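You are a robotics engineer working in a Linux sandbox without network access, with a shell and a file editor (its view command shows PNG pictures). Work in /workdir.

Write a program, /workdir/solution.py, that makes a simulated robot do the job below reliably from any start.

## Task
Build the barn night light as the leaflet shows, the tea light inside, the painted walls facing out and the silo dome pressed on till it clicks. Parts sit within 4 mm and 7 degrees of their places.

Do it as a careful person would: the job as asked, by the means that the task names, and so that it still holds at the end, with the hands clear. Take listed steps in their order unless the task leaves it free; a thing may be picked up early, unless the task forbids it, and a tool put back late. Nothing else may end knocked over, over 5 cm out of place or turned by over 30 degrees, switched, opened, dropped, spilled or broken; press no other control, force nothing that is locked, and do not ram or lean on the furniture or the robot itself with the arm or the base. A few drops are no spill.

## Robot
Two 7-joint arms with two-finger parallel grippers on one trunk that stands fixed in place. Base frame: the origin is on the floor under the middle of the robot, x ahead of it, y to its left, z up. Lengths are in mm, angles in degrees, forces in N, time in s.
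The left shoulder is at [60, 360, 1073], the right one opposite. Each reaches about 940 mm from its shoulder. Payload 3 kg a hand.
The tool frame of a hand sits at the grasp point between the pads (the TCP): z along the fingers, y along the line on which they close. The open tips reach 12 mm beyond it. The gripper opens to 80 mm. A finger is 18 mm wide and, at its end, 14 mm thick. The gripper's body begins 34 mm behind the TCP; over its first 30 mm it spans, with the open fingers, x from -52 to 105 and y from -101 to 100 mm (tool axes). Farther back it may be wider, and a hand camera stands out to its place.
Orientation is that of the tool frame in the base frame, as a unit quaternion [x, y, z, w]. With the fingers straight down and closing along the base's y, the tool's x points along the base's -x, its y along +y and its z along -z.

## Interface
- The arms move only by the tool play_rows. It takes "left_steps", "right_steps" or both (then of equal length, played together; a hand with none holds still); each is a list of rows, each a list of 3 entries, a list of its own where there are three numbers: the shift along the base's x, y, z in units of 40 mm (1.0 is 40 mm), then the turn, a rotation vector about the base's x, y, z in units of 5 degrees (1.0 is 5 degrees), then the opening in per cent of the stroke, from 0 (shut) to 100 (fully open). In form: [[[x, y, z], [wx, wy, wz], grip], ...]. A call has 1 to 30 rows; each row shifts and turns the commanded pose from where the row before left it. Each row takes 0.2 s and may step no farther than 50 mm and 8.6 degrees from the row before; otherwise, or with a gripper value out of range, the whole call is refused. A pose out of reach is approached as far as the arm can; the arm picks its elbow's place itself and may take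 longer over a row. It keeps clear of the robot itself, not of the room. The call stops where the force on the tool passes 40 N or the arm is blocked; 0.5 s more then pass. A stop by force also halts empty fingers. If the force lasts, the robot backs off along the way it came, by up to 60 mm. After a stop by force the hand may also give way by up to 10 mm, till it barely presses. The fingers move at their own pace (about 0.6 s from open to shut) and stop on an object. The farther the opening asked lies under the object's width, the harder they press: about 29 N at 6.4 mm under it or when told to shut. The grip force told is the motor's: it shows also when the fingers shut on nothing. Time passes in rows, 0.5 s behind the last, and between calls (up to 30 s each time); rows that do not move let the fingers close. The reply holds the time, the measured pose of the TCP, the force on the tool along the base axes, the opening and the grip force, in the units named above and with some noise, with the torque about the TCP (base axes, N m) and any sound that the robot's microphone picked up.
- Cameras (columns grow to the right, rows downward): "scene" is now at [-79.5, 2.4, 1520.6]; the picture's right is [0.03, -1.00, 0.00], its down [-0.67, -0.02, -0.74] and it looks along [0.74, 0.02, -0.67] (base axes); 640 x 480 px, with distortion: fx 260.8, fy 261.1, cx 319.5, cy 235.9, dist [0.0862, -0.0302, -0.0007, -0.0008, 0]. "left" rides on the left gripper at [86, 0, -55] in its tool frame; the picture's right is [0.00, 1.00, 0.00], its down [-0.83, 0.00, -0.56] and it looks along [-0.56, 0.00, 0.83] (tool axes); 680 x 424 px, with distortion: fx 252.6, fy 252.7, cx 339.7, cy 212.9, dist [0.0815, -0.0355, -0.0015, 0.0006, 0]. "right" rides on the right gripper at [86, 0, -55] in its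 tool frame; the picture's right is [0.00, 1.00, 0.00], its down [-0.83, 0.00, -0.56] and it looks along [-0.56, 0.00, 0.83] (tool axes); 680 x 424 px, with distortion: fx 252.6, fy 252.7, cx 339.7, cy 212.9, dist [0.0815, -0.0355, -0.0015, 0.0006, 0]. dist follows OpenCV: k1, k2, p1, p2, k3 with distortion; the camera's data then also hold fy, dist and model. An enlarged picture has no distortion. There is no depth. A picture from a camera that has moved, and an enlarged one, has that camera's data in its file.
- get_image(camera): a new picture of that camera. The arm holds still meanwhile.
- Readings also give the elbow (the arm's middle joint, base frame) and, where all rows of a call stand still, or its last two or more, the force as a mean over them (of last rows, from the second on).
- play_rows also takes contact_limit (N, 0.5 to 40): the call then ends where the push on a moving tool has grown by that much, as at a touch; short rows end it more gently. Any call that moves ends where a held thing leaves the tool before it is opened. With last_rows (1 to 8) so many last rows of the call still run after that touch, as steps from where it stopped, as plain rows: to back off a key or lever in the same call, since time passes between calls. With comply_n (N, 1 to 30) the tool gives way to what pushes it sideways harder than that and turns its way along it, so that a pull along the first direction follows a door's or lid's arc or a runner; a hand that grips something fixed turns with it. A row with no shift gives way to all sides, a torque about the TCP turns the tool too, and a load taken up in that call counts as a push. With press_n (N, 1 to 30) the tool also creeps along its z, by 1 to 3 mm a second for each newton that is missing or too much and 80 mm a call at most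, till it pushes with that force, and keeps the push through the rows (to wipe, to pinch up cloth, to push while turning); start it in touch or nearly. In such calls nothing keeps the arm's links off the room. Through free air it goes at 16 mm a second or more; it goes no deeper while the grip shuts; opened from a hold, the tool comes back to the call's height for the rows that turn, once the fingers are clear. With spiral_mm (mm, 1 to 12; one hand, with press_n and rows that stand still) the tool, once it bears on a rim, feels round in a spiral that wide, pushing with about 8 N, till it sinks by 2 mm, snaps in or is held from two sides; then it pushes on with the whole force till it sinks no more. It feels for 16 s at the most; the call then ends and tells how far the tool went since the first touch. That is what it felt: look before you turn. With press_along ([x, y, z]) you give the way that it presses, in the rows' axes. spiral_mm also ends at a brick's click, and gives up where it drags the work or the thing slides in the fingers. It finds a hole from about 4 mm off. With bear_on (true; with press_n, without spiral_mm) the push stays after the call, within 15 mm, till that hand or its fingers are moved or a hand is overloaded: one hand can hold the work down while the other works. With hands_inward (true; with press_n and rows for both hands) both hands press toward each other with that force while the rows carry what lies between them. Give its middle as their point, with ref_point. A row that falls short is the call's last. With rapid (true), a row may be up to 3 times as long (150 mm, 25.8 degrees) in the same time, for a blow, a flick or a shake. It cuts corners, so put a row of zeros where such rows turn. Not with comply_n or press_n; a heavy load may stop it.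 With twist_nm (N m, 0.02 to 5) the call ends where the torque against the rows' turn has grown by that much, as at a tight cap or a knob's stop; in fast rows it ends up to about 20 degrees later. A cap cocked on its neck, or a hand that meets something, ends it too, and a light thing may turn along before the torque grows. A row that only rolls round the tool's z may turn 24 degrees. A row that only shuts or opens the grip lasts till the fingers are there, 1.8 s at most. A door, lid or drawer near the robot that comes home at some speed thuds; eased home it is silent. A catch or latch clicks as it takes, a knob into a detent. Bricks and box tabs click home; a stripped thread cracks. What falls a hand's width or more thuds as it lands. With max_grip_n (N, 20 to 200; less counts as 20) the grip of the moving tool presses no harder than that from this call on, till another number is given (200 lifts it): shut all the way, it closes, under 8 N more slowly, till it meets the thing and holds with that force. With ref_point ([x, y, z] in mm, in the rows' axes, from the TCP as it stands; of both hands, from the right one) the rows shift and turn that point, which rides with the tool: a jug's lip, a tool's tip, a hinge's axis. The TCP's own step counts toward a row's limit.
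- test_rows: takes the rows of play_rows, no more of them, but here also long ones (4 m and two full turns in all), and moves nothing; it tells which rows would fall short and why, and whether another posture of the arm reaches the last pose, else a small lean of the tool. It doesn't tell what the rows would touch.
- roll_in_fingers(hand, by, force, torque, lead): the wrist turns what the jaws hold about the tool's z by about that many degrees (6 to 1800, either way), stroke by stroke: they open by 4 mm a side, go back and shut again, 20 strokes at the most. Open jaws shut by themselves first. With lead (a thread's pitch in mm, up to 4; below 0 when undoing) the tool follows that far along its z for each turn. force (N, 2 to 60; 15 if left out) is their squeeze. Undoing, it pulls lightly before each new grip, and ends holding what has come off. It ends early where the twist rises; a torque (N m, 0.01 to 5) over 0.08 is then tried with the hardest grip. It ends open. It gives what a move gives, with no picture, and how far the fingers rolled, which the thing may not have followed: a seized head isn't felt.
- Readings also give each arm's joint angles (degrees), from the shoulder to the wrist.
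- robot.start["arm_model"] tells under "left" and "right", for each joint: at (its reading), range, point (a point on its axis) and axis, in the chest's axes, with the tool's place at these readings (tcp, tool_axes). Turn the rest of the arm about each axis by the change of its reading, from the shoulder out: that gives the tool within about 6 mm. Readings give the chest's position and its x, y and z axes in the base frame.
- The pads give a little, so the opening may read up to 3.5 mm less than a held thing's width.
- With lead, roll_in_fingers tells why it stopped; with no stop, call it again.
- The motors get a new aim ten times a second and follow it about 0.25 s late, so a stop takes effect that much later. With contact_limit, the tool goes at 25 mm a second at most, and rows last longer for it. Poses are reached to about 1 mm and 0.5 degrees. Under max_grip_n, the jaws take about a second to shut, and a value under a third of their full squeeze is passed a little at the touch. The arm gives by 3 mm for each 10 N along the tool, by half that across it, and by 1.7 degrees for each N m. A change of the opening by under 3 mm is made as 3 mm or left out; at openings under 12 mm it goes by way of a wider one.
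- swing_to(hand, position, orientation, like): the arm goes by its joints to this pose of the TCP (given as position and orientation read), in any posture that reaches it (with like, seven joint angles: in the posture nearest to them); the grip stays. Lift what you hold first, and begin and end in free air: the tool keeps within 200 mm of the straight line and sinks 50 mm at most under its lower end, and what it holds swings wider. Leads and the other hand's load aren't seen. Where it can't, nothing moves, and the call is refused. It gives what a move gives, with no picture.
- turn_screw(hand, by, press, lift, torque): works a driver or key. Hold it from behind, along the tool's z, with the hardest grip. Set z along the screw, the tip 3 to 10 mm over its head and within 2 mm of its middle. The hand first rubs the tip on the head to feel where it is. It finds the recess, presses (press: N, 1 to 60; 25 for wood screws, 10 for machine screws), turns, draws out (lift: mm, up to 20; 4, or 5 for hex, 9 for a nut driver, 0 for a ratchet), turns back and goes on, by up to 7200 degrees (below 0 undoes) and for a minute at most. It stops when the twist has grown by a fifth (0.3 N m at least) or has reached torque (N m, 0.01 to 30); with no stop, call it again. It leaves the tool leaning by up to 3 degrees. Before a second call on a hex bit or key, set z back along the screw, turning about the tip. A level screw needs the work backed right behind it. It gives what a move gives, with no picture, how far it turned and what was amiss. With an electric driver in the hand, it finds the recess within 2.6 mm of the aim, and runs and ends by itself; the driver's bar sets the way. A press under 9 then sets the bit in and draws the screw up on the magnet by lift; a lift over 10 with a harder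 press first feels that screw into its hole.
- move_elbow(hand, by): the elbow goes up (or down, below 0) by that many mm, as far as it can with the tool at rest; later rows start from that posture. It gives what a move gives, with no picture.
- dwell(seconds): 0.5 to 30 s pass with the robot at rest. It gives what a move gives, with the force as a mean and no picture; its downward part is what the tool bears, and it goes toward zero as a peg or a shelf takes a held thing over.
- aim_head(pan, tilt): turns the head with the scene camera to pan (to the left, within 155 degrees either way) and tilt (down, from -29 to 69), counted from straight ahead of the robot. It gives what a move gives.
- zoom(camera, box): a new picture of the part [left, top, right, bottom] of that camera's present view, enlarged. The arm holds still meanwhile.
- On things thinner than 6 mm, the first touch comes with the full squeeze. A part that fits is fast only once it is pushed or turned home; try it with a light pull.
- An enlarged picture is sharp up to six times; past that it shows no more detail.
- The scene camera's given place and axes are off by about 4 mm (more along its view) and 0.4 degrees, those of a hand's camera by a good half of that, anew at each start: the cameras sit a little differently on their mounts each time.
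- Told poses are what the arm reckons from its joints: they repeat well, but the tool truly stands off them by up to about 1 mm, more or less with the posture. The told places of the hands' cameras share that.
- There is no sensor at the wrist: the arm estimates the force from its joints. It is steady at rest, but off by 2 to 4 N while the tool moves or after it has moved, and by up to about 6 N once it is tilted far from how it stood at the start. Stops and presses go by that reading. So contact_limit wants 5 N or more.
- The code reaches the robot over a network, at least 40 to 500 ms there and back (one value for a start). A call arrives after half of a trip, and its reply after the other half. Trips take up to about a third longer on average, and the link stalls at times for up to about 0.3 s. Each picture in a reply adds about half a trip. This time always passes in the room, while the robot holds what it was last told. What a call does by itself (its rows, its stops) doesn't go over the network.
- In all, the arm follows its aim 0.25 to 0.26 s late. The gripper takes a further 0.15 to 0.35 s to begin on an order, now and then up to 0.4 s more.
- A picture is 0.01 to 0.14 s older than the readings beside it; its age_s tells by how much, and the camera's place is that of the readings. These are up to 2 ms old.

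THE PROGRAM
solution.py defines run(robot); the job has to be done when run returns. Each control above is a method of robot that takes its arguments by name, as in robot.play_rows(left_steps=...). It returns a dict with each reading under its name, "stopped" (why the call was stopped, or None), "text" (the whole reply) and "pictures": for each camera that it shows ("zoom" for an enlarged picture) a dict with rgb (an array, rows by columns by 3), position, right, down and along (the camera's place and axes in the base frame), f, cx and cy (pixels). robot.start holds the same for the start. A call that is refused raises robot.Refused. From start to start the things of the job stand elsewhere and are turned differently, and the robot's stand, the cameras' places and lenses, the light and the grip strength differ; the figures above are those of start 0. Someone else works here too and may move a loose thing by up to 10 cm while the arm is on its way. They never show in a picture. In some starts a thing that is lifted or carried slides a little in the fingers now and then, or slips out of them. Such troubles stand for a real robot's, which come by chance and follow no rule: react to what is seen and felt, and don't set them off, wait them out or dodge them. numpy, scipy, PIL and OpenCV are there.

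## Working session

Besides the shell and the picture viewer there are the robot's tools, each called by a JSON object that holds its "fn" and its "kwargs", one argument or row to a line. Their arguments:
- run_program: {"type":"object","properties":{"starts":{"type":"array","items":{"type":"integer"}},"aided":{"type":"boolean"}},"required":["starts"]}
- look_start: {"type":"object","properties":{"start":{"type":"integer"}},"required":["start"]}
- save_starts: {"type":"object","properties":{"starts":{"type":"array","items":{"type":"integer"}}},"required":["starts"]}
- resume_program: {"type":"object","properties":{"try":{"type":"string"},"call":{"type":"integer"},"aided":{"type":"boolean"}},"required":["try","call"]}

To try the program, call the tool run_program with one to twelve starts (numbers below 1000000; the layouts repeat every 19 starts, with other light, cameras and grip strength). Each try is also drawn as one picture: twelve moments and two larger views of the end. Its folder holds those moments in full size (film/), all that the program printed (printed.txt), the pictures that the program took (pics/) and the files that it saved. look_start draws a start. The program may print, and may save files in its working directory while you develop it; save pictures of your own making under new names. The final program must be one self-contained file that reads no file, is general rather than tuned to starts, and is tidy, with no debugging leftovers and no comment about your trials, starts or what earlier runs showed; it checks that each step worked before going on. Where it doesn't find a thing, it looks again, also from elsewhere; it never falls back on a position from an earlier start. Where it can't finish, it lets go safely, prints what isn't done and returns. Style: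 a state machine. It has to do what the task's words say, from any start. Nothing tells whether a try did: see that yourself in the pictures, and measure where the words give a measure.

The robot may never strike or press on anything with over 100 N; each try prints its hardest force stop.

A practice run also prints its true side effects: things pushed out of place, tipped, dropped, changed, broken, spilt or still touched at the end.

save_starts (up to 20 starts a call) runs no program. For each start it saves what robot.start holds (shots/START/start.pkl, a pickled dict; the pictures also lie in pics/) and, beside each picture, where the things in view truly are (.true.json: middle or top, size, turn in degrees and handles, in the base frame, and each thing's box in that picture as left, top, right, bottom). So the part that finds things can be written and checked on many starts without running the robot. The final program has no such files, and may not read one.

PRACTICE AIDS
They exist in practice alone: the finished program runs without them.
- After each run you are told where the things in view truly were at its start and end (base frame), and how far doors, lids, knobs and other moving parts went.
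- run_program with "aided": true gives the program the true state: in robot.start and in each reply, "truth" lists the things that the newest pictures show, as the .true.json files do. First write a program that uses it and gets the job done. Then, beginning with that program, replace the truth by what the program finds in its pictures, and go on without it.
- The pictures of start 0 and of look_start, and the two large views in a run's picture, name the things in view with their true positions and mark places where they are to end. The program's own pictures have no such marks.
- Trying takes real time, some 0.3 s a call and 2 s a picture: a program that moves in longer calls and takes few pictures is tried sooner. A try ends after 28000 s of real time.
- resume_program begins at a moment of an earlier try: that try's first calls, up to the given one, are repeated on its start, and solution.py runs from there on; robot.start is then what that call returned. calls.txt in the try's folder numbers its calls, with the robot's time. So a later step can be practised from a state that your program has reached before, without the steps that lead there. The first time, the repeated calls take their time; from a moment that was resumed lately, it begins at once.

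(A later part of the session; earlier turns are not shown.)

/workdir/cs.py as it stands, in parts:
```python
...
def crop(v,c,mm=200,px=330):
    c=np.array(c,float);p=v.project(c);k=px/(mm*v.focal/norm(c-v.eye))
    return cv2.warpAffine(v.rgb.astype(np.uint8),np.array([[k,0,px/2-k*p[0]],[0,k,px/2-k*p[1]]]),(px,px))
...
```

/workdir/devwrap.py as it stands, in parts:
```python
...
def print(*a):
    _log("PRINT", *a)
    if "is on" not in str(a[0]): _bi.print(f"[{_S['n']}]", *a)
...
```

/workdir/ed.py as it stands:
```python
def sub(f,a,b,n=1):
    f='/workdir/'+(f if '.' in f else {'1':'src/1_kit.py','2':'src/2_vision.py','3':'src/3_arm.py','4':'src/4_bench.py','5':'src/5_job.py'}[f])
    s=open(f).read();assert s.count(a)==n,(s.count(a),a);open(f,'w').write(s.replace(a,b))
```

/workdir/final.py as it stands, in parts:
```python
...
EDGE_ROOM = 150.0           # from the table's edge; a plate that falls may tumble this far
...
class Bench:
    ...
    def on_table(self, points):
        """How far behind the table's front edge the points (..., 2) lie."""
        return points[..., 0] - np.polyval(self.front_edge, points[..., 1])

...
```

```bash
cd /workdir && cat src/3_arm.py; ls runs/051_start156/pics | grep png | tr '\n' ' '
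```

```text
# --------------------------------------------------------------------- moving

DOWN = turn(y=180)          # the tool with its fingers straight down
PAD_MIDDLE = 3.5            # ahead of the TCP
PAD = np.array([point for point in grid(range(-8, 9), [0], range(-5, 12)) if abs(point).sum() < 18])
FAST, STEADY, SLOW, CREEP = 32.0, 12.0, 2.5, 0.45      # mm a row
SOFT_GRIP, FULL_GRIP = 20, 200      # N at most; the tea light's thin shell takes only the first


class Trouble(Exception):
    """Something did not go as planned; the job looks afresh and goes on."""


def lean_of(pose):
    """The rotation vector that tips a tool from straight down to this pose."""
    axis = np.cross(-UP, pose[:3, 2])
    return unit(axis) * np.degrees(np.arctan2(norm(axis), -pose[2, 2]))


def twist_of(pose):
    return yaw_of(turn(*-lean_of(pose)) @ pose @ DOWN)


def raised(pose, by):
    return shift(z=by) @ pose


def backed(tool, by):
    """The tool drawn back as steeply as its pads can slide along what is between them."""
    return shift(*by * unit(UP - tool[2, 1] * tool[:3, 1])) @ tool


def make_hand(pose, opening):
    palm = Thing("hand", PALM, None, pose)
    return [palm] + [Thing("finger", FINGER, palm, turn(z=side) @ shift(y=opening / 2)) for side in (0, 180)]


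class Arm:
    """One arm with its hand and its camera."""

    def __init__(self, robot, side):
        start = robot.start
        self.robot, self.side, self.sign = robot, side, 1 if side == "left" else -1
        self.shoulder = np.add(start["chest position"], start["arm_model"][side]["point"][0])
        self.hand = make_hand(DOWN, 0)
        self.palm = self.hand[0]
        self.clicked = self.laden = False
        self.aim = DOWN         # the pose last asked for, from which the next rows count
        self.read(start)
        self.grip = min(self.opening, 80.0)
        self.told_mount = inv(self.pose) @ camera_of(start["pictures"][side])
        self.mount = self.told_mount
        self.rest = shift(430, 520 * self.sign, 1050) @ DOWN

    @property
    def pose(self):
        return self.palm.pose

    def read(self, reply):
        pose = shift(*reply[f"{self.side}_position"])
        pose[:3, :3] = Rotation.from_quat(reply[f"{self.side}_orientation"]).as_matrix()
        self.palm.pose = pose
        lag = six_of(inv(self.aim) @ pose)
        followed = not reply.get("stopped") and norm(lag[:3]) < 1.6 and norm(lag[3:]) < 0.7
        self.aim = self.aim @ motion(lag / 4) if followed else pose
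        self.opening, self.joints = reply[f"{self.side}_opening"], reply[f"{self.side}_joint angles"]
        for finger, model in zip(self.hand[1:], make_hand(pose, self.opening)[1:]):
            finger.local = model.local
        self.force = reply[f"{self.side}_wrist_force"]
        self.clicked |= any(sound in str(reply.get("heard")) for sound in ("snap", "click"))

    def holds(self, width):
        return self.laden and -4.5 < self.opening - width < 1.5

    def posture(self, pose):
        """With the elbow up at this pose: the reach to spare, the wrist's bend and roll, the forearm's swivel."""
        upper_arm, lower_arm, elbow_kink = 326.6, 392.8, np.radians(12.1)
        along = pose[:3, 2]
        to_flange = pose[:3, 3] - 207 * along - self.shoulder
        forearm = unit(to_flange)
        for _ in range(3):
            crank = unit((forearm @ along) * along - forearm)
            to_wrist = to_flange + 88 * crank
            length = norm(to_wrist)
            cosine = (length ** 2 + lower_arm ** 2 - upper_arm ** 2) / (2 * length * lower_arm)
            rise = np.arcsin(to_wrist[2] / length) - np.arccos(min(cosine, 1)) - elbow_kink
            forearm = np.append(np.cos(rise) * unit(to_wrist[:2]), np.sin(rise))
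        bent, down = (unit(way - (way @ forearm) * forearm) for way in (along, -UP))
        roll = self.sign * np.degrees(np.arctan2(pose[:3, 1] @ crank, pose[:3, 0] @ crank))
        return upper_arm + lower_arm - length, angle(forearm, along), wrap(roll + 45) - 45, angle(bent, down)

    def strain(self, pose):
        """How near a pose is to the arm's limits: 0 if it is easy, inf if it is beyond them."""
        spare, bend, roll, swivel = self.posture(pose)
        margins = np.array([spare - 4, bend - 14, 156 - abs(roll + 45), 130 - swivel])
        if margins.min() < 0:
            return np.inf
        return 3 * (np.maximum(1 - margins / 22, 0) ** 2).sum()

    def effort(self, tool):
        """The strain of working at this pose and of coming to it from above."""
        above = raised(tool, 1000 - tool[2, 3]) if tool[2, 3] < 900 else tool
        return max(self.strain(tool), self.strain(above) / 2) + abs(self.posture(tool)[2]) / 150

    def line(self, start, goal, step=FAST):
        """One pose a row from start to goal, turning the way that the wrist can."""
        roll = self.sign * (self.posture(goal)[2] - self.posture(start)[2])
        twist = wrap(twist_of(goal) - twist_of(start) - roll) + roll
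        way, tipping = goal[:3, 3] - start[:3, 3], lean_of(goal) - lean_of(start)
        count = int(np.ceil(max(norm(way) / step, np.hypot(twist, norm(tipping)) / 7, 1)))
        paces = np.r_[0.25, 0.6, np.ones(count - 1), 0.6, 0.25] if step > SLOW else np.ones(count)
        return [shift(*start[:3, 3] + t * way) @ turn(*lean_of(start) + t * tipping)
                @ turn(z=twist_of(start) + t * twist) @ DOWN for t in np.cumsum(paces) / paces.sum()]

    def move(self, *legs, opening=None, touch=None):
        """Goes through the legs, each (pose, mm a row). True if a touch of that force ended it."""
        poses = [self.aim]
        for goal, step in legs:
            poses += self.line(poses[-1], goal, step)
        if opening is not None:
            self.grip = opening
        places = np.round([pose[:3, 3] for pose in poses], 1)       # the robot counts in tenths of a mm
        rows = [[(way / 40).tolist(), (six_of(b @ inv(a))[3:] / 5).tolist(), self.grip / 0.8]
                for way, a, b in zip(np.diff(places, axis=0), poses, poses[1:])]
        limit = {"contact_limit": touch} if touch else {}
        for first in range(0, len(rows), 30):
            reply = self.robot.play_rows(**{f"{self.side}_steps": rows[first:first + 30]}, **limit)
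            self.aim, width = poses[min(first + 30, len(rows))], self.opening
            self.read(reply)
            if reply["stopped"]:
                if touch and "force" in reply["stopped"]:
                    return True
                self.laden &= "left the tool" not in reply["stopped"]
                raise Trouble(reply["stopped"])
            if self.laden and self.opening < width - 5:
                raise Trouble(f"the {self.side} hand is losing its hold")
        return False

    def push(self, force):
        """Pushes down till something clicks or the force is reached, and eases off again."""
        depth = 0
        while not self.clicked and self.force[2] < force and depth < 24:
            self.move((raised(self.aim, -2), CREEP))
            depth += 2
        self.move((raised(self.aim, max(depth - 2, 0)), SLOW / 2))

    def wipe(self, way):
        """Goes that way while pressing down lightly."""
        count = int(norm(way) / 7) + 1
        rows = [[(way / count / 40).tolist(), [0, 0, 0], self.grip / 0.8]] * count
        self.read(self.robot.play_rows(**{f"{self.side}_steps": rows}, press_n=8, press_along=[0, 0, -1]))

    def set_grip(self, opening, force=FULL_GRIP):
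        self.grip, self.laden = opening, not opening
        rows = [[[0, 0, 0], [0, 0, 0], opening / 0.8]] * 2
        self.read(self.robot.play_rows(**{f"{self.side}_steps": rows}, max_grip_n=force))

    def shut_on(self, part):
        self.set_grip(0, SOFT_GRIP if part.shape is TEA_LIGHT else FULL_GRIP)

    def raise_elbow(self):
        if abs(self.joints[2]) > 25:
            self.read(self.robot.move_elbow(hand=self.side, by=300))

    def swing_to_rest(self):
        self.read(self.robot.swing_to(hand=self.side, position=self.rest[:3, 3].tolist(),
                                      orientation=[0, 1, 0, 0], like=[-23, -10, 0, 135, 0, 55, -23]))


# --------------------------------------------------------------- the leaflet


@dataclass
class Grasp:
    pose: np.ndarray        # the tool in the part's frame
    width: float
    cost: float
    margin: float = 12.0

    @property
    def opening(self):
        return min(self.width + self.margin, 80)


def grasps(width, heights, ways=(0, 180), leans=(0, 6, 13, 20, 28, 36), at=(0, 0), cost=0):
    """Grasps with the pads' middle at one of the heights, of which the first is best.

    Way 0 closes along the part's y; the tool leans about the line on which it closes.
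    """
    return [Grasp(shift(*at, height) @ turn(z=way) @ turn(y=lean) @ DOWN @ shift(z=-PAD_MIDDLE),
                  width, cost + abs(lean) / 20 + rank / 2)
            for rank, height in enumerate(heights) for way in ways
            for lean in sorted({side * lean for lean in leans for side in (-1, 1)})]


ANY_TURN = tuple(range(0, 360, 15))
GRASPS = {
    TEA_LIGHT: grasps(36, (14.5, 16), (0,)),
    GABLE: grasps(8, (80,), leans=(0, 10, 20)) + grasps(8, (91, 94, 97), leans=(0,), cost=9),
    WALL: grasps(8, (45, 48.5), leans=(0,)),
    ROOF: grasps(22, (61, 62.5), (90, -90), (0, 10, 20, 28, 36, 44, 52, 60)),
    CUPOLA: grasps(34, (21.5,), (0, 90, 180, -90)),
    HEART: grasps(8, (20, 24)),
    WHITE_RING: grasps(46, (26,), (0,), (0, 10, 20)),
    RED_RING: grasps(46, (26,), (0,), (0, 10, 20)),
    DOME: grasps(49, (11.5, 13), (0,)),
    SUNFLOWER: grasps(8, (42,)),
    PINE: grasps(8, (60, 68)),
    FENCE: grasps(56, (23, 28), (90, -90)) + grasps(8, (28,)),
}
HAULING_GRASPS = {
    **GRASPS,
    BOARD: grasps(10, (78, 88), ANY_TURN, (0, 15, 28, 40, 50), DOWEL[:2]),
    ROOF: [replace(grasp, margin=26) for end in (-52, -40, 40, 52) for skew in range(-24, 25, 12) for grasp in
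           grasps(22, (63,), (skew - 90, skew + 90), range(30, 63, 4), (0, end), abs(end) / 9 + abs(skew) / 3)],
}


def pinches(ways, *spots):
    """Poses of the tool all round the lines that run these ways through each of the spots (x, z) and its mirror."""
    return [shift(x, 0, z) @ across @ grasp.pose for x, z in sorted(set(mirrored(*spots))) for across in ways
            for grasp in grasps(0, (0,), leans=range(0, 181, 15))]


WIDTH, THICKNESS, HEIGHT = [turn(z=90)], [turn()], [turn(x=90)]
ASLANT, DIAMETER = [turn(y=by) @ turn(z=90) for by in (-45, 45)], [turn(z=by) for by in range(0, 180, 15)]
PINCHES = {     # ways to take up a part that has fallen, and to hold it between two handovers
    GABLE: pinches(WIDTH, (0, -10.5)) + pinches(THICKNESS, (0, 80), (35, 13), (35, 48), (0, 5)),
    WALL: (pinches(WIDTH, (0, -10.5)) + pinches(HEIGHT, (0, 22.5), (14, 22.5), (35, 27))
           + pinches(THICKNESS, (0, 45), (30, 10), (31, 46), (0, 2))),
    HEART: (pinches(WIDTH, (0, 23), (0, 0)) + pinches(HEIGHT, (0, 10)) + pinches(ASLANT, (0, 19))
            + pinches(THICKNESS, (0, 22), (0, -3))),
    SUNFLOWER: (pinches(WIDTH, (0, 42), (0, 0)) + pinches(HEIGHT, (0, 24)) + pinches(ASLANT, (0, 42))
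                + pinches(THICKNESS, (0, 44), (0, -1))),
    PINE: pinches(WIDTH, (0, 1), (0, 14), (0, 34), (0, 53)) + pinches(THICKNESS, (0, 62), (6, 22), (0, -1)),
    FENCE: (pinches(WIDTH, (0, 3), (0, 23), (0, -10.5)) + pinches(HEIGHT, (7.5, 14))
            + pinches(THICKNESS, (0, 28), (21, 24), (19, 3), (0, -1))),
    CUPOLA: pinches(WIDTH + THICKNESS, (0, 9), (0, 26)) + pinches(HEIGHT, (0, 14)),
    ROOF: pinches(WIDTH, (0, 61)),
    **{shape: pinches(DIAMETER, (0, height)) for shape, height in zip(ROUND, (8, 10, 10, 5))},
}


def pinch(shape, pose):
    """The grasp that shutting the fingers at this pose gives. It costs the more, the less the pads get hold of."""
    eyes = apply(pose, [(0, -1e4, 0), (0, 1e4, 0)])
    depths = np.array([shape.cast(eye, unit(apply(pose, PAD) - eye))[0] for eye in eyes])
    nearest = depths.min(1)
    area = (depths < nearest[:, None] + 2.5).all(0).sum()
    if area < 10:
        return Grasp(pose, 0, np.inf)
    return Grasp(pose @ shift(y=(nearest[0] - nearest[1]) / 2), 2e4 - nearest.sum(), 100 / area, 8)


@dataclass(eq=False)
class Step:
    """A part and where it goes."""
    part: Thing
    base: Thing             # None for the table
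    seat: np.ndarray        # on the base
    entries: tuple = (TAB,)     # heights over the seat at which the part enters something tight
    short: float = 0.0      # it is let go so far over its seat
    tip: float = 0.0        # it is tipped by this much about its x on the way in
    choices: list = None    # of grasps
    clicks: bool = False

    def __post_init__(self):
        self.origin = Thing("origin", self.part.shape, self.part.carrier, self.part.local)
        self.choices = self.choices or GRASPS[self.part.shape]
        self.turns = ANY_TURN if self.part.shape in ROUND else (0,)

    @property
    def haunts(self):
        """The snug places into which the part may drop."""
        places = self.origin, Thing("seat", self.part.shape, self.base, self.seat)
        return [place for place in places if place.known]

    @property
    def undone(self):
        """The step that puts a plate back into the rack."""
        step = Step(self.part, self.origin.carrier, self.origin.local)
        step.origin = self.origin
        return step

    @property
    def goal(self):
        return self.base.pose @ self.seat if self.base else self.seat

    @property
    def release(self):
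        """The part's pose where the hand lets go of it."""
        return self.goal @ shift(z=(self.short - TAB) / 2) @ turn(x=self.tip) @ shift(z=(self.short + TAB) / 2)

    def misfit(self, pose):
        """How far the part is from that pose: aside, above, and in degrees."""
        off = inv(pose) @ self.part.pose
        askew = angle(off[:3, 2], UP) if self.part.shape in ROUND else norm(six_of(off)[3:])
        return norm(off[:2, 3]), off[2, 3], askew

    def sits_in(self, place):
        """Whether the part is in that place but for a press."""
        aside, above, askew = self.misfit(place.pose)
        return aside < 2.5 and abs(above) < 8 and askew < 7


def leaflet(board, rack):
    """The kit's parts in the order in which they go on."""
    def racked(name, shape, x, y):
        return Thing(name, shape, rack, shift(x, y))

    def on_dowel(name, shape, height):
        over = DOWEL[2] - height
        short = 0 if shape is DOME else max(over - 60.5, 1.5)      # a ring slides the rest of the way
        return Step(Thing(name, shape), board, shift(*DOWEL[:2], height), (over,), short, clicks=shape is DOME)

    roof, cupola = Thing("roof", ROOF), Thing("cupola", CUPOLA)
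    between_gables = (62, 58, 54, TAB)
    return [
        Step(Thing("tea light", TEA_LIGHT), board, shift(*BARN, -4.3), (4.3,), short=0.7),
        Step(racked("front gable", GABLE, 64, 105.5), board, shift(-35, -22)),
        Step(racked("back gable", GABLE, -64, 105.5), board, shift(-35, 66) @ turn(z=180)),
        Step(racked("left wall", WALL, -64, 35), board, shift(-79, 22) @ turn(z=-90), between_gables),
        Step(racked("right wall", WALL, 64, 35), board, shift(9, 22) @ turn(z=90), between_gables,
             short=5.0, tip=-3.0, choices=grasps(8, (55,), leans=(0,))),
        Step(roof, board, shift(*BARN, 48), (10, 6)),
        Step(cupola, roof, shift(z=65)),
        Step(racked("heart", HEART, 0, -100), cupola, shift(z=28)),
        on_dowel("lower white ring", WHITE_RING, 0),
        on_dowel("red ring", RED_RING, 30),
        on_dowel("upper white ring", WHITE_RING, 60),
        on_dowel("dome", DOME, 90),
        Step(racked("left sunflower", SUNFLOWER, -32, -35), board, shift(-125, -12)),
        Step(racked("right sunflower", SUNFLOWER, 32, -35), board, shift(128, -14)),
        Step(racked("right pine", PINE, 100, -35), board, shift(134, 58)),
        Step(racked("left pine", PINE, -100, -35), board, shift(-128, 58)),
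        Step(racked("left fence", FENCE, 82, -100), board, shift(-115, -66)),
        Step(racked("right fence", FENCE, -82, -100), board, shift(75, -66)),
    ]


000_left.png 000_right.png 000_scene.png 005_zoom.png 008_zoom.png 010_zoom.png 013_zoom.png 015_zoom.png 021_zoom.png 023_zoom.png 026_zoom.png 028_zoom.png 033_zoom.png 037_zoom.png 039_zoom.png 050_zoom.png 053_zoom.png 061_zoom.png 066_zoom.png 070_zoom.png 080_zoom.png 084_zoom.png 096_zoom.png 098_zoom.png 104_zoom.png 109_zoom.png 113_zoom.png 115_zoom.png 124_zoom.png 127_zoom.png 137_zoom.png 139_zoom.png 150_zoom.png 152_zoom.png 162_zoom.png 165_zoom.png 171_zoom.png 175_zoom.png 178_zoom.png 187_zoom.png 192_zoom.png 202_zoom.png 204_zoom.png 213_zoom.png 217_zoom.png 227_zoom.png 229_zoom.png 238_zoom.png 243_zoom.png 245_zoom.png 247_zoom.png 260_zoom.png 262_zoom.png 264_zoom.png 267_zoom.png 272_zoom.png 274_zoom.png 286_zoom.png 288_zoom.png 290_zoom.png 292_zoom.png 297_zoom.png 299_zoom.png 307_zoom.png 310_zoom.png 316_zoom.png 320_zoom.png 324_zoom.png 326_zoom.png 338_zoom.png 340_zoom.png 343_zoom.png 345_zoom.png 349_zoom.png 351_zoom.png 353_zoom.png 358_zoom.png 360_zoom.png 362_zoom.png 366_zoom.png 369_zoom.png 371_zoom.png 374_zoom.png 376_zoom.png 378_zoom.png 382_zoom.png 384_zoom.png 386_zoom.png 389_zoom.png 391_zoom.png 393_zoom.png 398_zoom.png 401_zoom.png 404_zoom.png 407_zoom.png 409_zoom.png 412_zoom.png 415_zoom.png 417_zoom.png 419_zoom.png 423_zoom.png 425_zoom.png 427_zoom.png 430_zoom.png 432_zoom.png 434_zoom.png 438_zoom.png 440_zoom.png 442_zoom.png 446_zoom.png 448_zoom.png 450_zoom.png 452_zoom.png 457_zoom.png 459_zoom.png 461_zoom.png 465_zoom.png 467_zoom.png 469_zoom.png 474_zoom.png 476_zoom.png 478_zoom.png 481_zoom.png 483_zoom.png 485_zoom.png 488_zoom.png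 491_zoom.png 493_zoom.png 496_zoom.png 498_zoom.png 500_zoom.png 504_zoom.png 508_zoom.png 511_zoom.png 514_zoom.png 516_zoom.png 518_zoom.png 521_zoom.png 523_zoom.png 526_zoom.png 529_zoom.png 531_zoom.png 533_zoom.png 536_zoom.png 538_zoom.png 540_zoom.png 544_zoom.png 546_zoom.png 548_zoom.png 551_zoom.png 553_zoom.png 555_zoom.png 
```

```bash
cd /workdir && cat > zp.py <<'EOF'
import sys,glob,os
from PIL import Image, ImageDraw
d=sys.argv[1]; a,b=int(sys.argv[2]),int(sys.argv[3])
calls=[l.split() for l in open(f'runs/{d}/calls.txt')]
z=[int(c[0]) for c in calls if c[-1]=='zoom']
fs=sorted(glob.glob(f'runs/{d}/pics/*_zoom.png'),key=lambda f:int(os.path.basename(f).split('_')[0]))
print(len(z),len(fs))
sel=[(n,f) for n,f in zip(z,fs) if a<=n<=b]
W,H=560,360; cols=3; rows=(len(sel)+cols-1)//cols
m=Image.new('RGB',(W*cols,H*rows))
for k,(n,f) in enumerate(sel):
    im=Image.open(f).convert('RGB'); im.thumbnail((W,H)); ImageDraw.Draw(im).text((3,3),f'{n} {os.path.basename(f)}',fill=(255,255,0))
    m.paste(im,(W*(k%cols),H*(k//cols)))
m.save('m.png')
EOF
python3 zp.py 051_start156 272 299
```

```text
149 149
```

View /workdir/m.png

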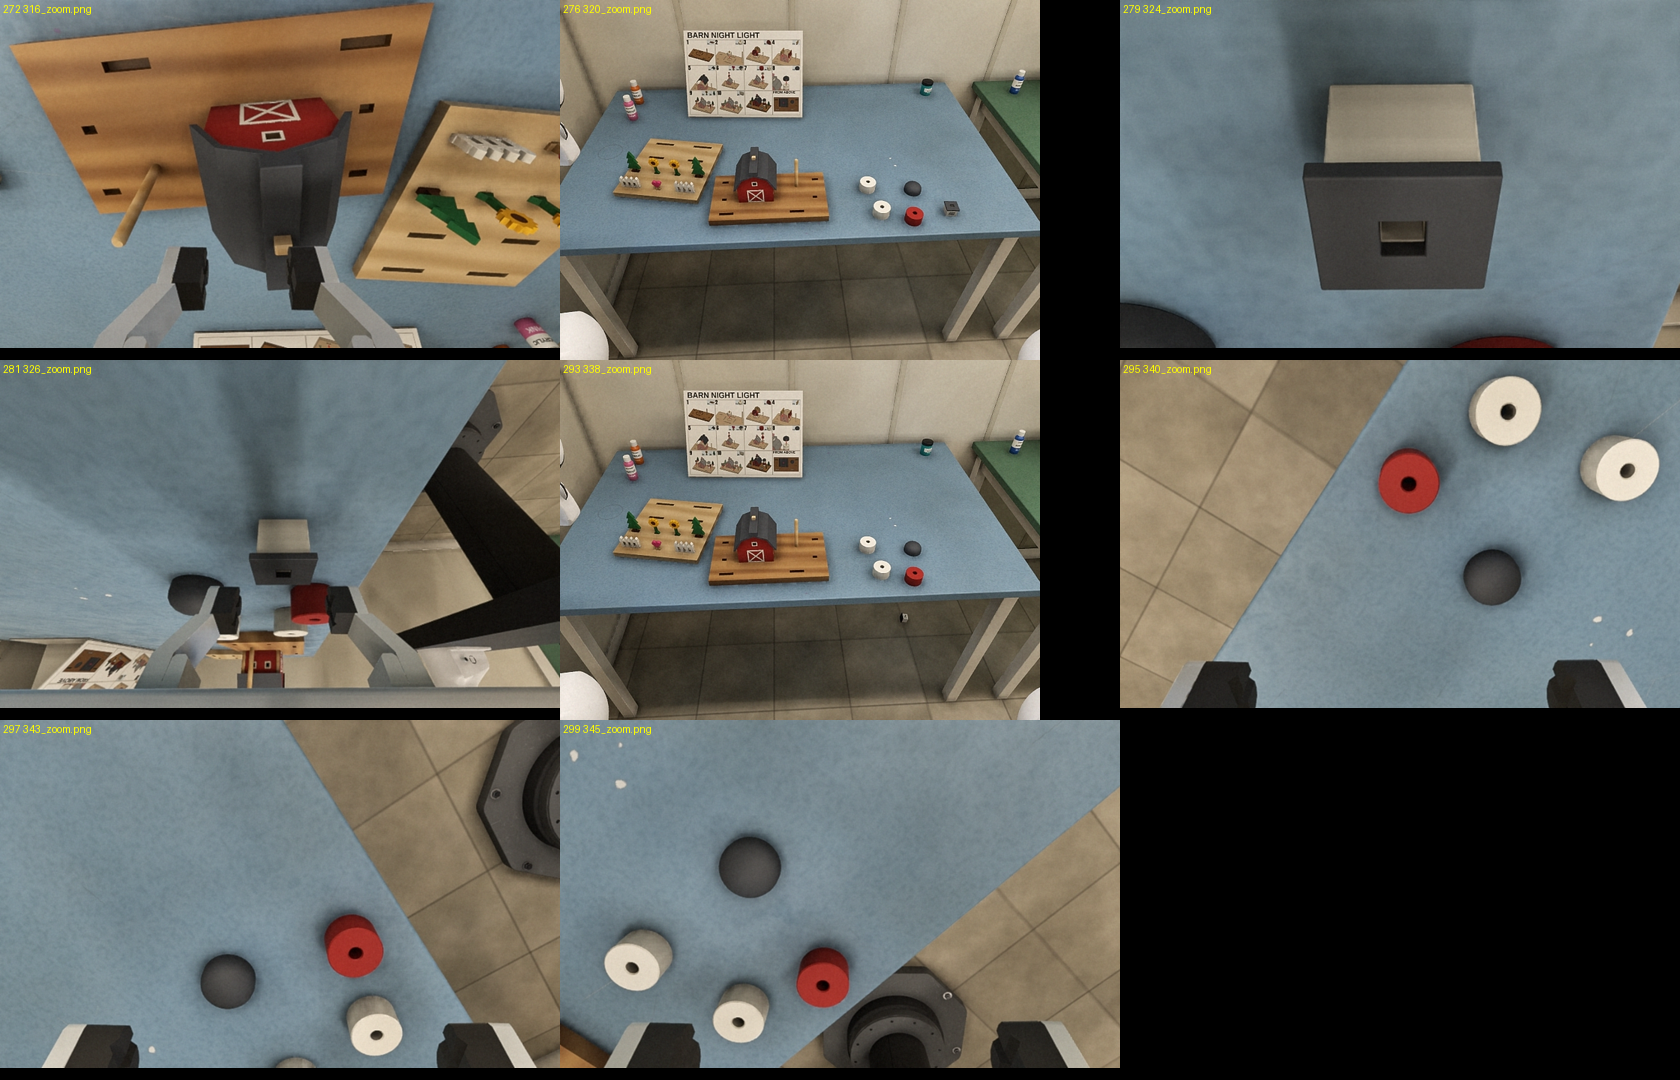

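```bash
cd /workdir && cat > endm.py <<'EOF'
import sys,glob
from PIL import Image, ImageDraw
fs=sorted(glob.glob(f'runs/{sys.argv[1]}_*/film/11_*'))
W,H=480,350; cols=4; rows=(len(fs)+cols-1)//cols
m=Image.new('RGB',(W*cols,H*rows))
for k,f in enumerate(fs):
    im=Image.open(f).convert('RGB'); w,h=im.size
    im=im.crop((int(.35*w),int(.40*h),int(.62*w),int(.66*h))).resize((W,H),Image.LANCZOS)
    ImageDraw.Draw(im).text((3,3),f.split('/')[1],fill=(255,255,0))
    m.paste(im,(W*(k%cols),H*(k//cols)))
m.save('m2.png')
EOF
python3 endm.py 051; cat ends.py; python3 ends.py 051 -1
```

```text
# last hand pictures of each try of a run -> m.png
import sys,glob,cv2,numpy as np
ims=[]
for d in sorted(glob.glob('runs/%03d_*'%int(sys.argv[1]))):
    fs=sorted(glob.glob(d+'/pics/*_zoom.png'),key=lambda f:int(f.split('/')[-1].split('_')[0]))
    im=cv2.resize(cv2.imread(fs[int(sys.argv[2])]),(510,318));cv2.putText(im,d[-3:],(5,25),0,.8,(0,255,255),2);ims.append(im)
while len(ims)%3: ims.append(ims[0]*0)
cv2.imwrite('m.png',np.vstack([np.hstack(ims[i:i+3]) for i in range(0,len(ims),3)]))
```

View /workdir/m2.png

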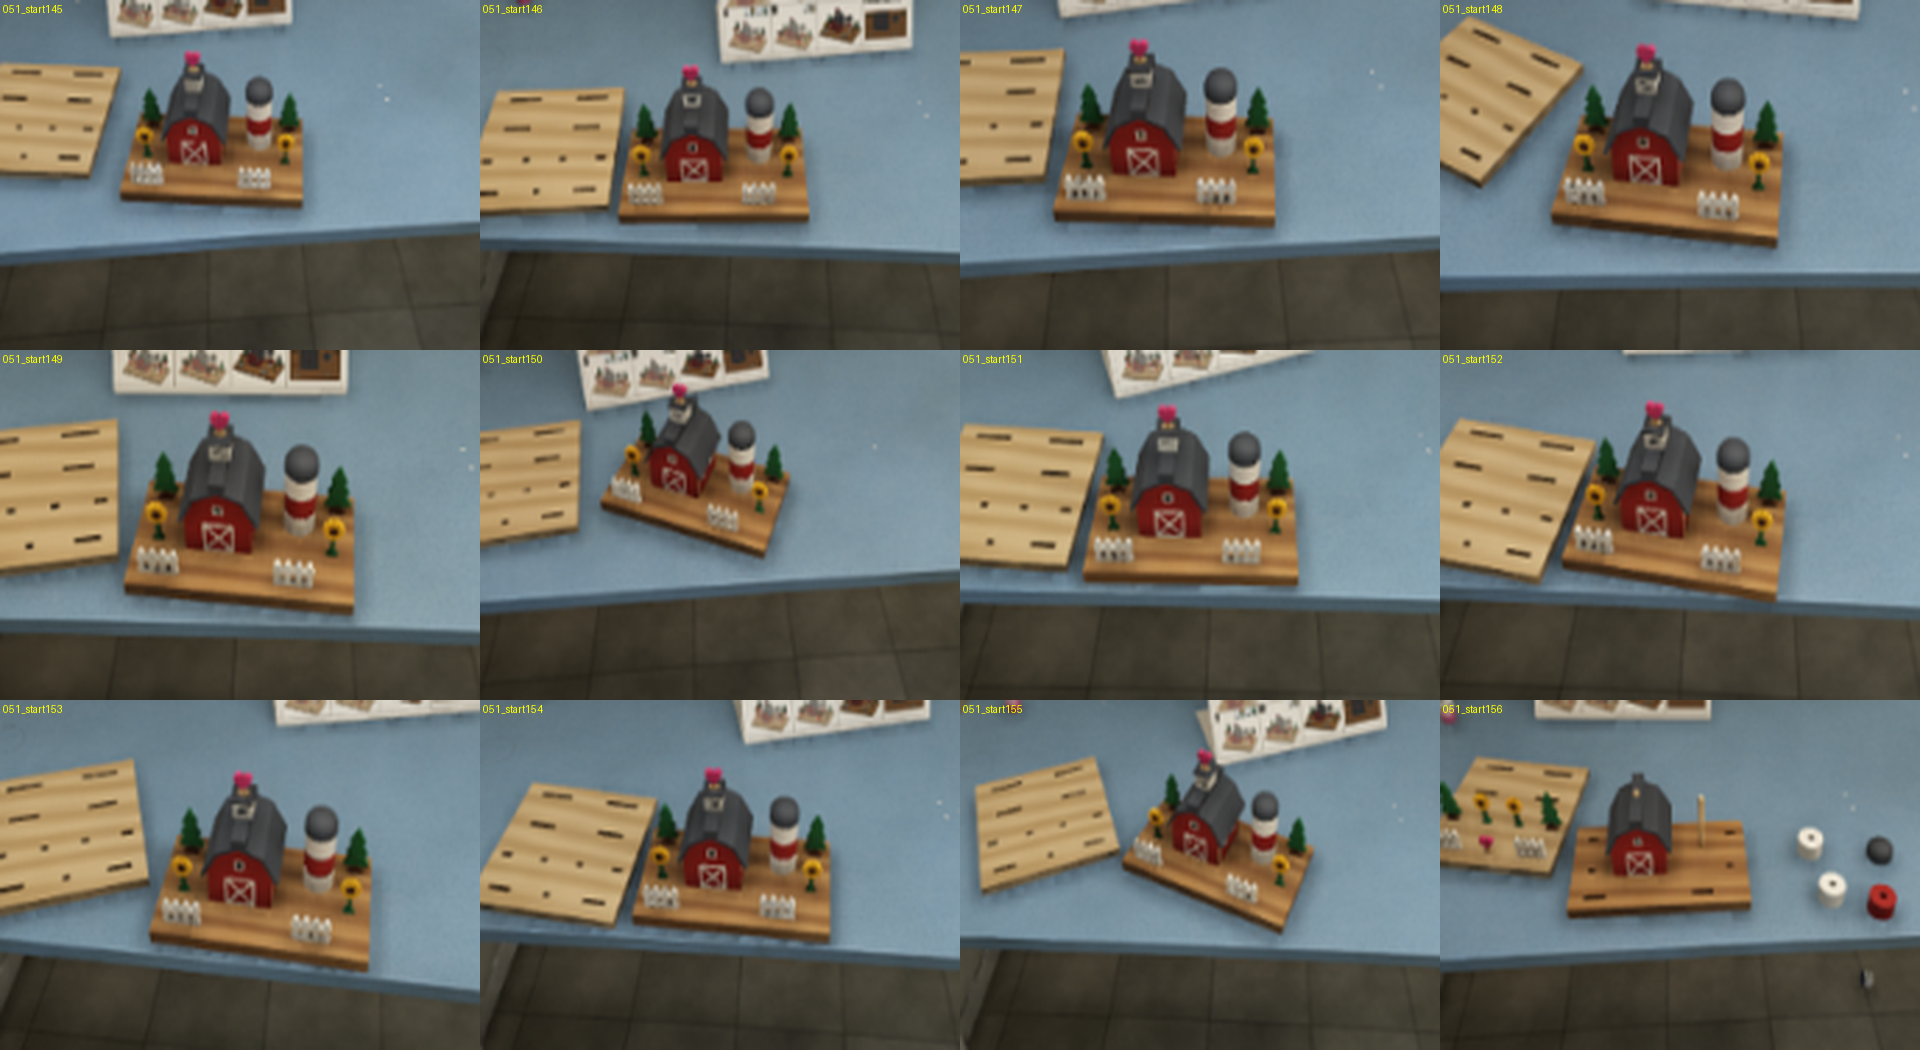

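View /workdir/m.png

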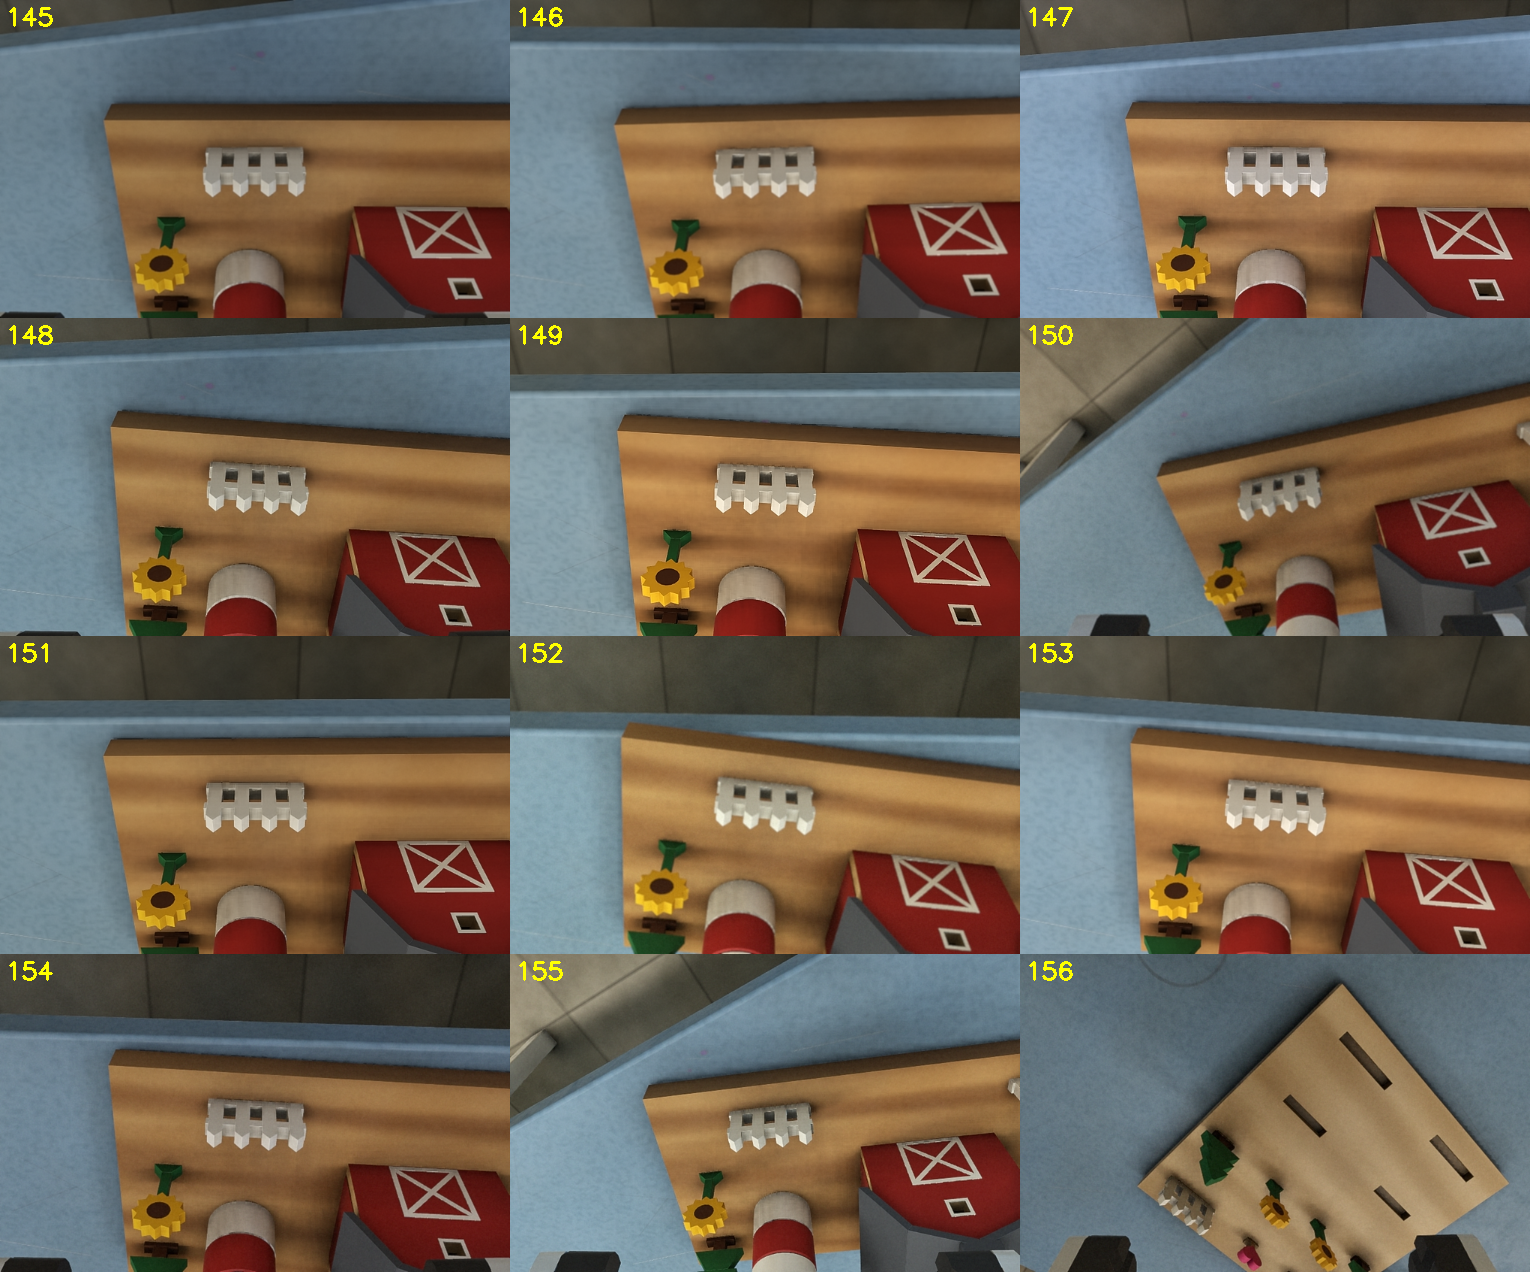

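```bash
cd /workdir && cat fake.py; cat build.sh; grep -n "SEARCHED" src/*.py; nproc
```

```text
# kinematic stand-in: perfect perception, checks reach and clearance along all rows
import sys,pickle,time,glob
import vt
exec(compile(open('/workdir/final.py').read(),'final.py','exec'))
np.set_printoptions(suppress=True,precision=0,linewidth=200)
class V:
    eye=np.zeros(3)
    def project(s,P): return P[...,:2]
    def shows(s,p): return np.ones(p.shape[:-1],bool)
    def likeness(s,c): return None
    def sample(s,i,p): return (abs(p[...,1])<650)*1.0
def fit(*a,**k): return Match(1,100,1)
class R:
    class Refused(Exception): pass
    def __init__(s):
        s.start=pickle.load(open('shots/0/start.pkl','rb'));s.P={h:shift(*s.start[h+'_position'])@DOWN for h in('left','right')};s.o={'left':80,'right':80};s.t=0;s.n=0;s.bad={}
    def reply(s):
        r=dict(stopped=None,heard='click');s.n+=1;s.t+=.8
        for h,P in s.P.items(): r.update({h+'_position':P[:3,3],h+'_orientation':Rotation.from_matrix(P[:3,:3]).as_quat(),h+'_opening':s.o[h],h+'_joint angles':[0]*7,h+'_wrist_force':[0,0,0]})
        return r
    def swing_to(s,hand,position,**k): s.P[hand]=shift(*position)@DOWN;return s.reply()
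    def play_rows(s,**k):
        h='left' if 'left_steps' in k else 'right';b=s.job.bench;arm=getattr(b,h)
        for d,w,g in k[h+'_steps']:
            assert norm(np.array(d))*40<=50 and norm(np.array(w))*5<=8.6 and 0<=g<=100
            P=turn(*np.array(w)*5)@s.P[h];P[:3,3]=s.P[h][:3,3]+np.array(d)*40;s.P[h]=P;s.t+=.2
            s.o[h]=g*.8 if g else max(s.job.plan.grasp.width,0)
            sp,be,ro,sw=arm.posture(P);nm=s.job.step.part.name if s.job.step else ''
            if sp<2 or be<8 or abs(ro+45)>160 or sw>140: s.bad[nm,'lim']=np.array([sp,be,ro,*P[:3,3]])
            if norm(np.array(d))*40>7:
                for t in b.known():
                    if not t.rides_on(arm.palm) and gap(make_hand(P,0)[0],t)<1: s.bad[nm,'hit '+t.name]=P[:3,3]
        return s.reply()
def go(name,L,verbose=False):
    r=R();j=r.job=Job(r);b=j.bench;out=[]
    m=dict(board='board',rack='rack',roof='roof',red='red ring',w1='lower white ring',w2='upper white ring',dome='dome',cup='cupola',tea='tea light')
    T={t.name:t for t in b.things}
    for k,n in m.items(): T[n].local=L[k]
    def survey(*a): b.rest();b.front_edge=L['edge'];b.overview=V()
    b.survey=survey;b.look=lambda *a,**k:V();b.calibrated=True
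    for st in('pick','drag'):
        def w(st=st,f=getattr(j,st)):
            if st=='drag': out.append(f'HAUL {j.haul.base.name} {j.haul.way[0]}>{j.haul.way[-1]}')
            elif j.step.base is None: out.append(f'aside {j.step.part.name} {j.arm.side[0]} {j.step.seat[:2,3]}')
            elif verbose: out.append(f'{j.step.part.name} {j.arm.side[0]} lean{norm(lean_of(j.plan.grasp.pose)):.0f} tw{twist_of(j.plan.grasp.pose):.0f} z{j.plan.grasp.pose[2,3]:.0f}')
            if len(out)>45: raise SystemError(out)
            return f()
        setattr(j,st,w)
    global print
    import builtins
    print=lambda *a:out.append(a[0]) if 'is on' not in a[0] else None
    t0=time.time();j.run();print=builtins.print
    print(name,'; '.join(out),r.bad,f'sim {r.t:.0f}s calls {r.n} cpu {time.time()-t0:.0f}',flush=True)
if __name__=='__main__':
    LS=pickle.load(open('data/layouts.pkl','rb'))
    ks=[int(a) for a in sys.argv[1:] if a!='v'] or sorted(LS)
    for k in ks: go(k,LS[k],'v' in sys.argv)
#!/bin/bash
cd /workdir; cat src/[1-9]_*.py > final.py
if [ "$1" = final ]; then cp final.py solution.py; else cat final.py devwrap.py > solution.py; fi
python -c "import ast;ast.parse(open('solution.py').read())"; wc -l final.py
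src/2_vision.py:4:SEARCHED = np.arange(520, 1040, 4.0), np.arange(-660, 700, 4.0)     # x and y of the table in reach
src/2_vision.py:155:        pixels = self.project(np.stack(np.meshgrid(*SEARCHED, TABLE_HEIGHT), -1)[::2, 15::2, 0])
src/2_vision.py:187:        places = np.stack(np.meshgrid(*SEARCHED, apply(poses[0], shape.middle)[2]), -1)[:, :, 0]
src/4_bench.py:677:        places = np.stack(np.meshgrid(*SEARCHED, TABLE_HEIGHT), -1)[:, :, 0]
2
```

```bash
cd /workdir && export OMP_NUM_THREADS=1 && sed -i "s|{j.step.seat\[:2,3\]}')|{j.step.seat[:2,3]} edge {b.on_table(j.step.seat[:2,3]):.0f}')|; s|open('/workdir/final.py')|open(__import__('os').environ.get('SRC','/workdir/final.py'))|" fake.py && python3 - <<'EOF'
from ed import sub
sub('4',"""                + 6 * np.maximum(60 - room, 0))""","""                + 6 * np.maximum(60 - room, 0) + 3 * np.maximum(EDGE_ROOM - self.on_table(points), 0))""")
sub('4',"a plate that falls may tumble this far","a part that falls may tumble this far")
EOF
cat src/[1-9]_*.py > cand.py
(SRC=solution_v9_final.py timeout 550 python3 fake.py > f_old.txt 2>&1 &) ; SRC=cand.py timeout 550 python3 fake.py > f_new.txt 2>&1; sleep 5
for f in f_old.txt f_new.txt; do sed -E 's/HAUL [a-z]+ \[[^]]*\]>\[[^]]*\];//g; s/ +/ /g' $f | cut -c1-220; echo; done
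```

```text
0 aside cupola r [ 628. -396.] edge 73; All parts are on. {} sim 966s calls 372 cpu 15
1 aside cupola r [ 580. -480.] edge 85; All parts are on. {} sim 946s calls 368 cpu 14
2 aside cupola r [ 580. -360.] edge 66; aside lower white ring l [ 556. -276.] edge 41; All parts are on. {} sim 974s calls 372 cpu 16
3 aside cupola r [ 616. -420.] edge 83; All parts are on. {} sim 938s calls 361 cpu 14
4 aside cupola r [ 640. -384.] edge 69; All parts are on. {} sim 945s calls 359 cpu 13
6 aside cupola r [ 616. -384.] edge 67; All parts are on. {} sim 932s calls 354 cpu 14
7 aside cupola r [ 556. -204.] edge 49; aside cupola r [ 556. -456.] edge 69; All parts are on. {} sim 996s calls 385 cpu 14
9 aside cupola r [ 592. -420.] edge 74; All parts are on. {} sim 950s calls 359 cpu 14
10 aside cupola r [ 568. -456.] edge 64; All parts are on. {('right pine', 'lim'): array([ 2., 88., -80., 638., -169., 1041.])} sim 1000s calls 391 cpu 15
11 aside cupola r [ 700. -288.] edge 186; aside upper white ring r [ 580. -324.] edge 64; All parts are on. {} sim 969s calls 372 cpu 16

0 aside cupola r [ 712. -396.] edge 157; All parts are on. {} sim 967s calls 372 cpu 15
1 aside cupola r [ 652. -480.] edge 157; All parts are on. {} sim 947s calls 368 cpu 14
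2 aside cupola r [ 796. -444.] edge 284; aside lower white ring r [ 664. -504.] edge 153; All parts are on. {} sim 973s calls 372 cpu 15
3 aside cupola r [ 784. -408.] edge 251; All parts are on. {} sim 939s calls 361 cpu 14
4 aside cupola r [ 796. -384.] edge 225; All parts are on. {} sim 947s calls 359 cpu 13
6 aside cupola r [ 784. -432.] edge 235; All parts are on. {} sim 934s calls 354 cpu 13
7 aside cupola r [ 772. -468.] edge 286; All parts are on. {} sim 960s calls 368 cpu 14
9 aside cupola r [ 760. -420.] edge 242; All parts are on. {} sim 951s calls 359 cpu 14
10 aside cupola r [ 724. -516.] edge 227; All parts are on. {('right pine', 'lim'): array([ 2., 88., -80., 638., -169., 1041.])} sim 1002s calls 391 cpu 15
11 aside cupola r [ 700. -288.] edge 186; aside upper white ring r [ 808. -324.] edge 292; All parts are on. {} sim 973s calls 372 cpu 16
```

```bash
cd /workdir && cat sv.py
```

```text
# replay the first survey of a run:  python sv.py DIR
import sys,json,glob,pickle
exec(compile(open('/workdir/final.py').read(),'final.py','exec'))
np.set_printoptions(suppress=True,precision=2,linewidth=200)
ST=pickle.load(open('shots/0/start.pkl','rb'))
def load(f):
    p=json.load(open(f[:-3]+'json'));p['rgb']=cv2.imread(f)[:,:,::-1].copy();return p
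class R:
    start=ST
    Refused=Exception
    def __init__(s,p): s.p=p
    def aim_head(s,**k): pass
    def zoom(s,**k): return {'pictures':{'zoom':s.p}}
def bench_for(f):
    b=Bench(R(load(f)));b.rest=lambda **k:None
    for a in b.arms: a.palm.pose=shift(300,a.sign*800,1100)@DOWN
    return b
if __name__=='__main__':
    f=sorted(glob.glob(sys.argv[1]+'/pics/*_zoom.png'))[0] if not sys.argv[1].endswith('png') else sys.argv[1]
    fit0=fit
    def fit(views,thing,*a,**k):
        b0=flat(thing.pose);m=fit0(views,thing,*a,**k)
        if thing.shape in (BOARD,RACK): print(thing.name,b0,'->',flat(thing.pose),'%.2f/%d'%(m.share,m.count),[(o.name,round(gap(thing,o),1)) for o in b.known() if not o.rides_on(thing) and gap(thing,o)<0])
        return m
    b=bench_for(f);b.survey()
    for t in b.things:
        if t.carrier is None: print(t.name,flat(t.pose) if t.known else None)
    print(b.front_edge)
```

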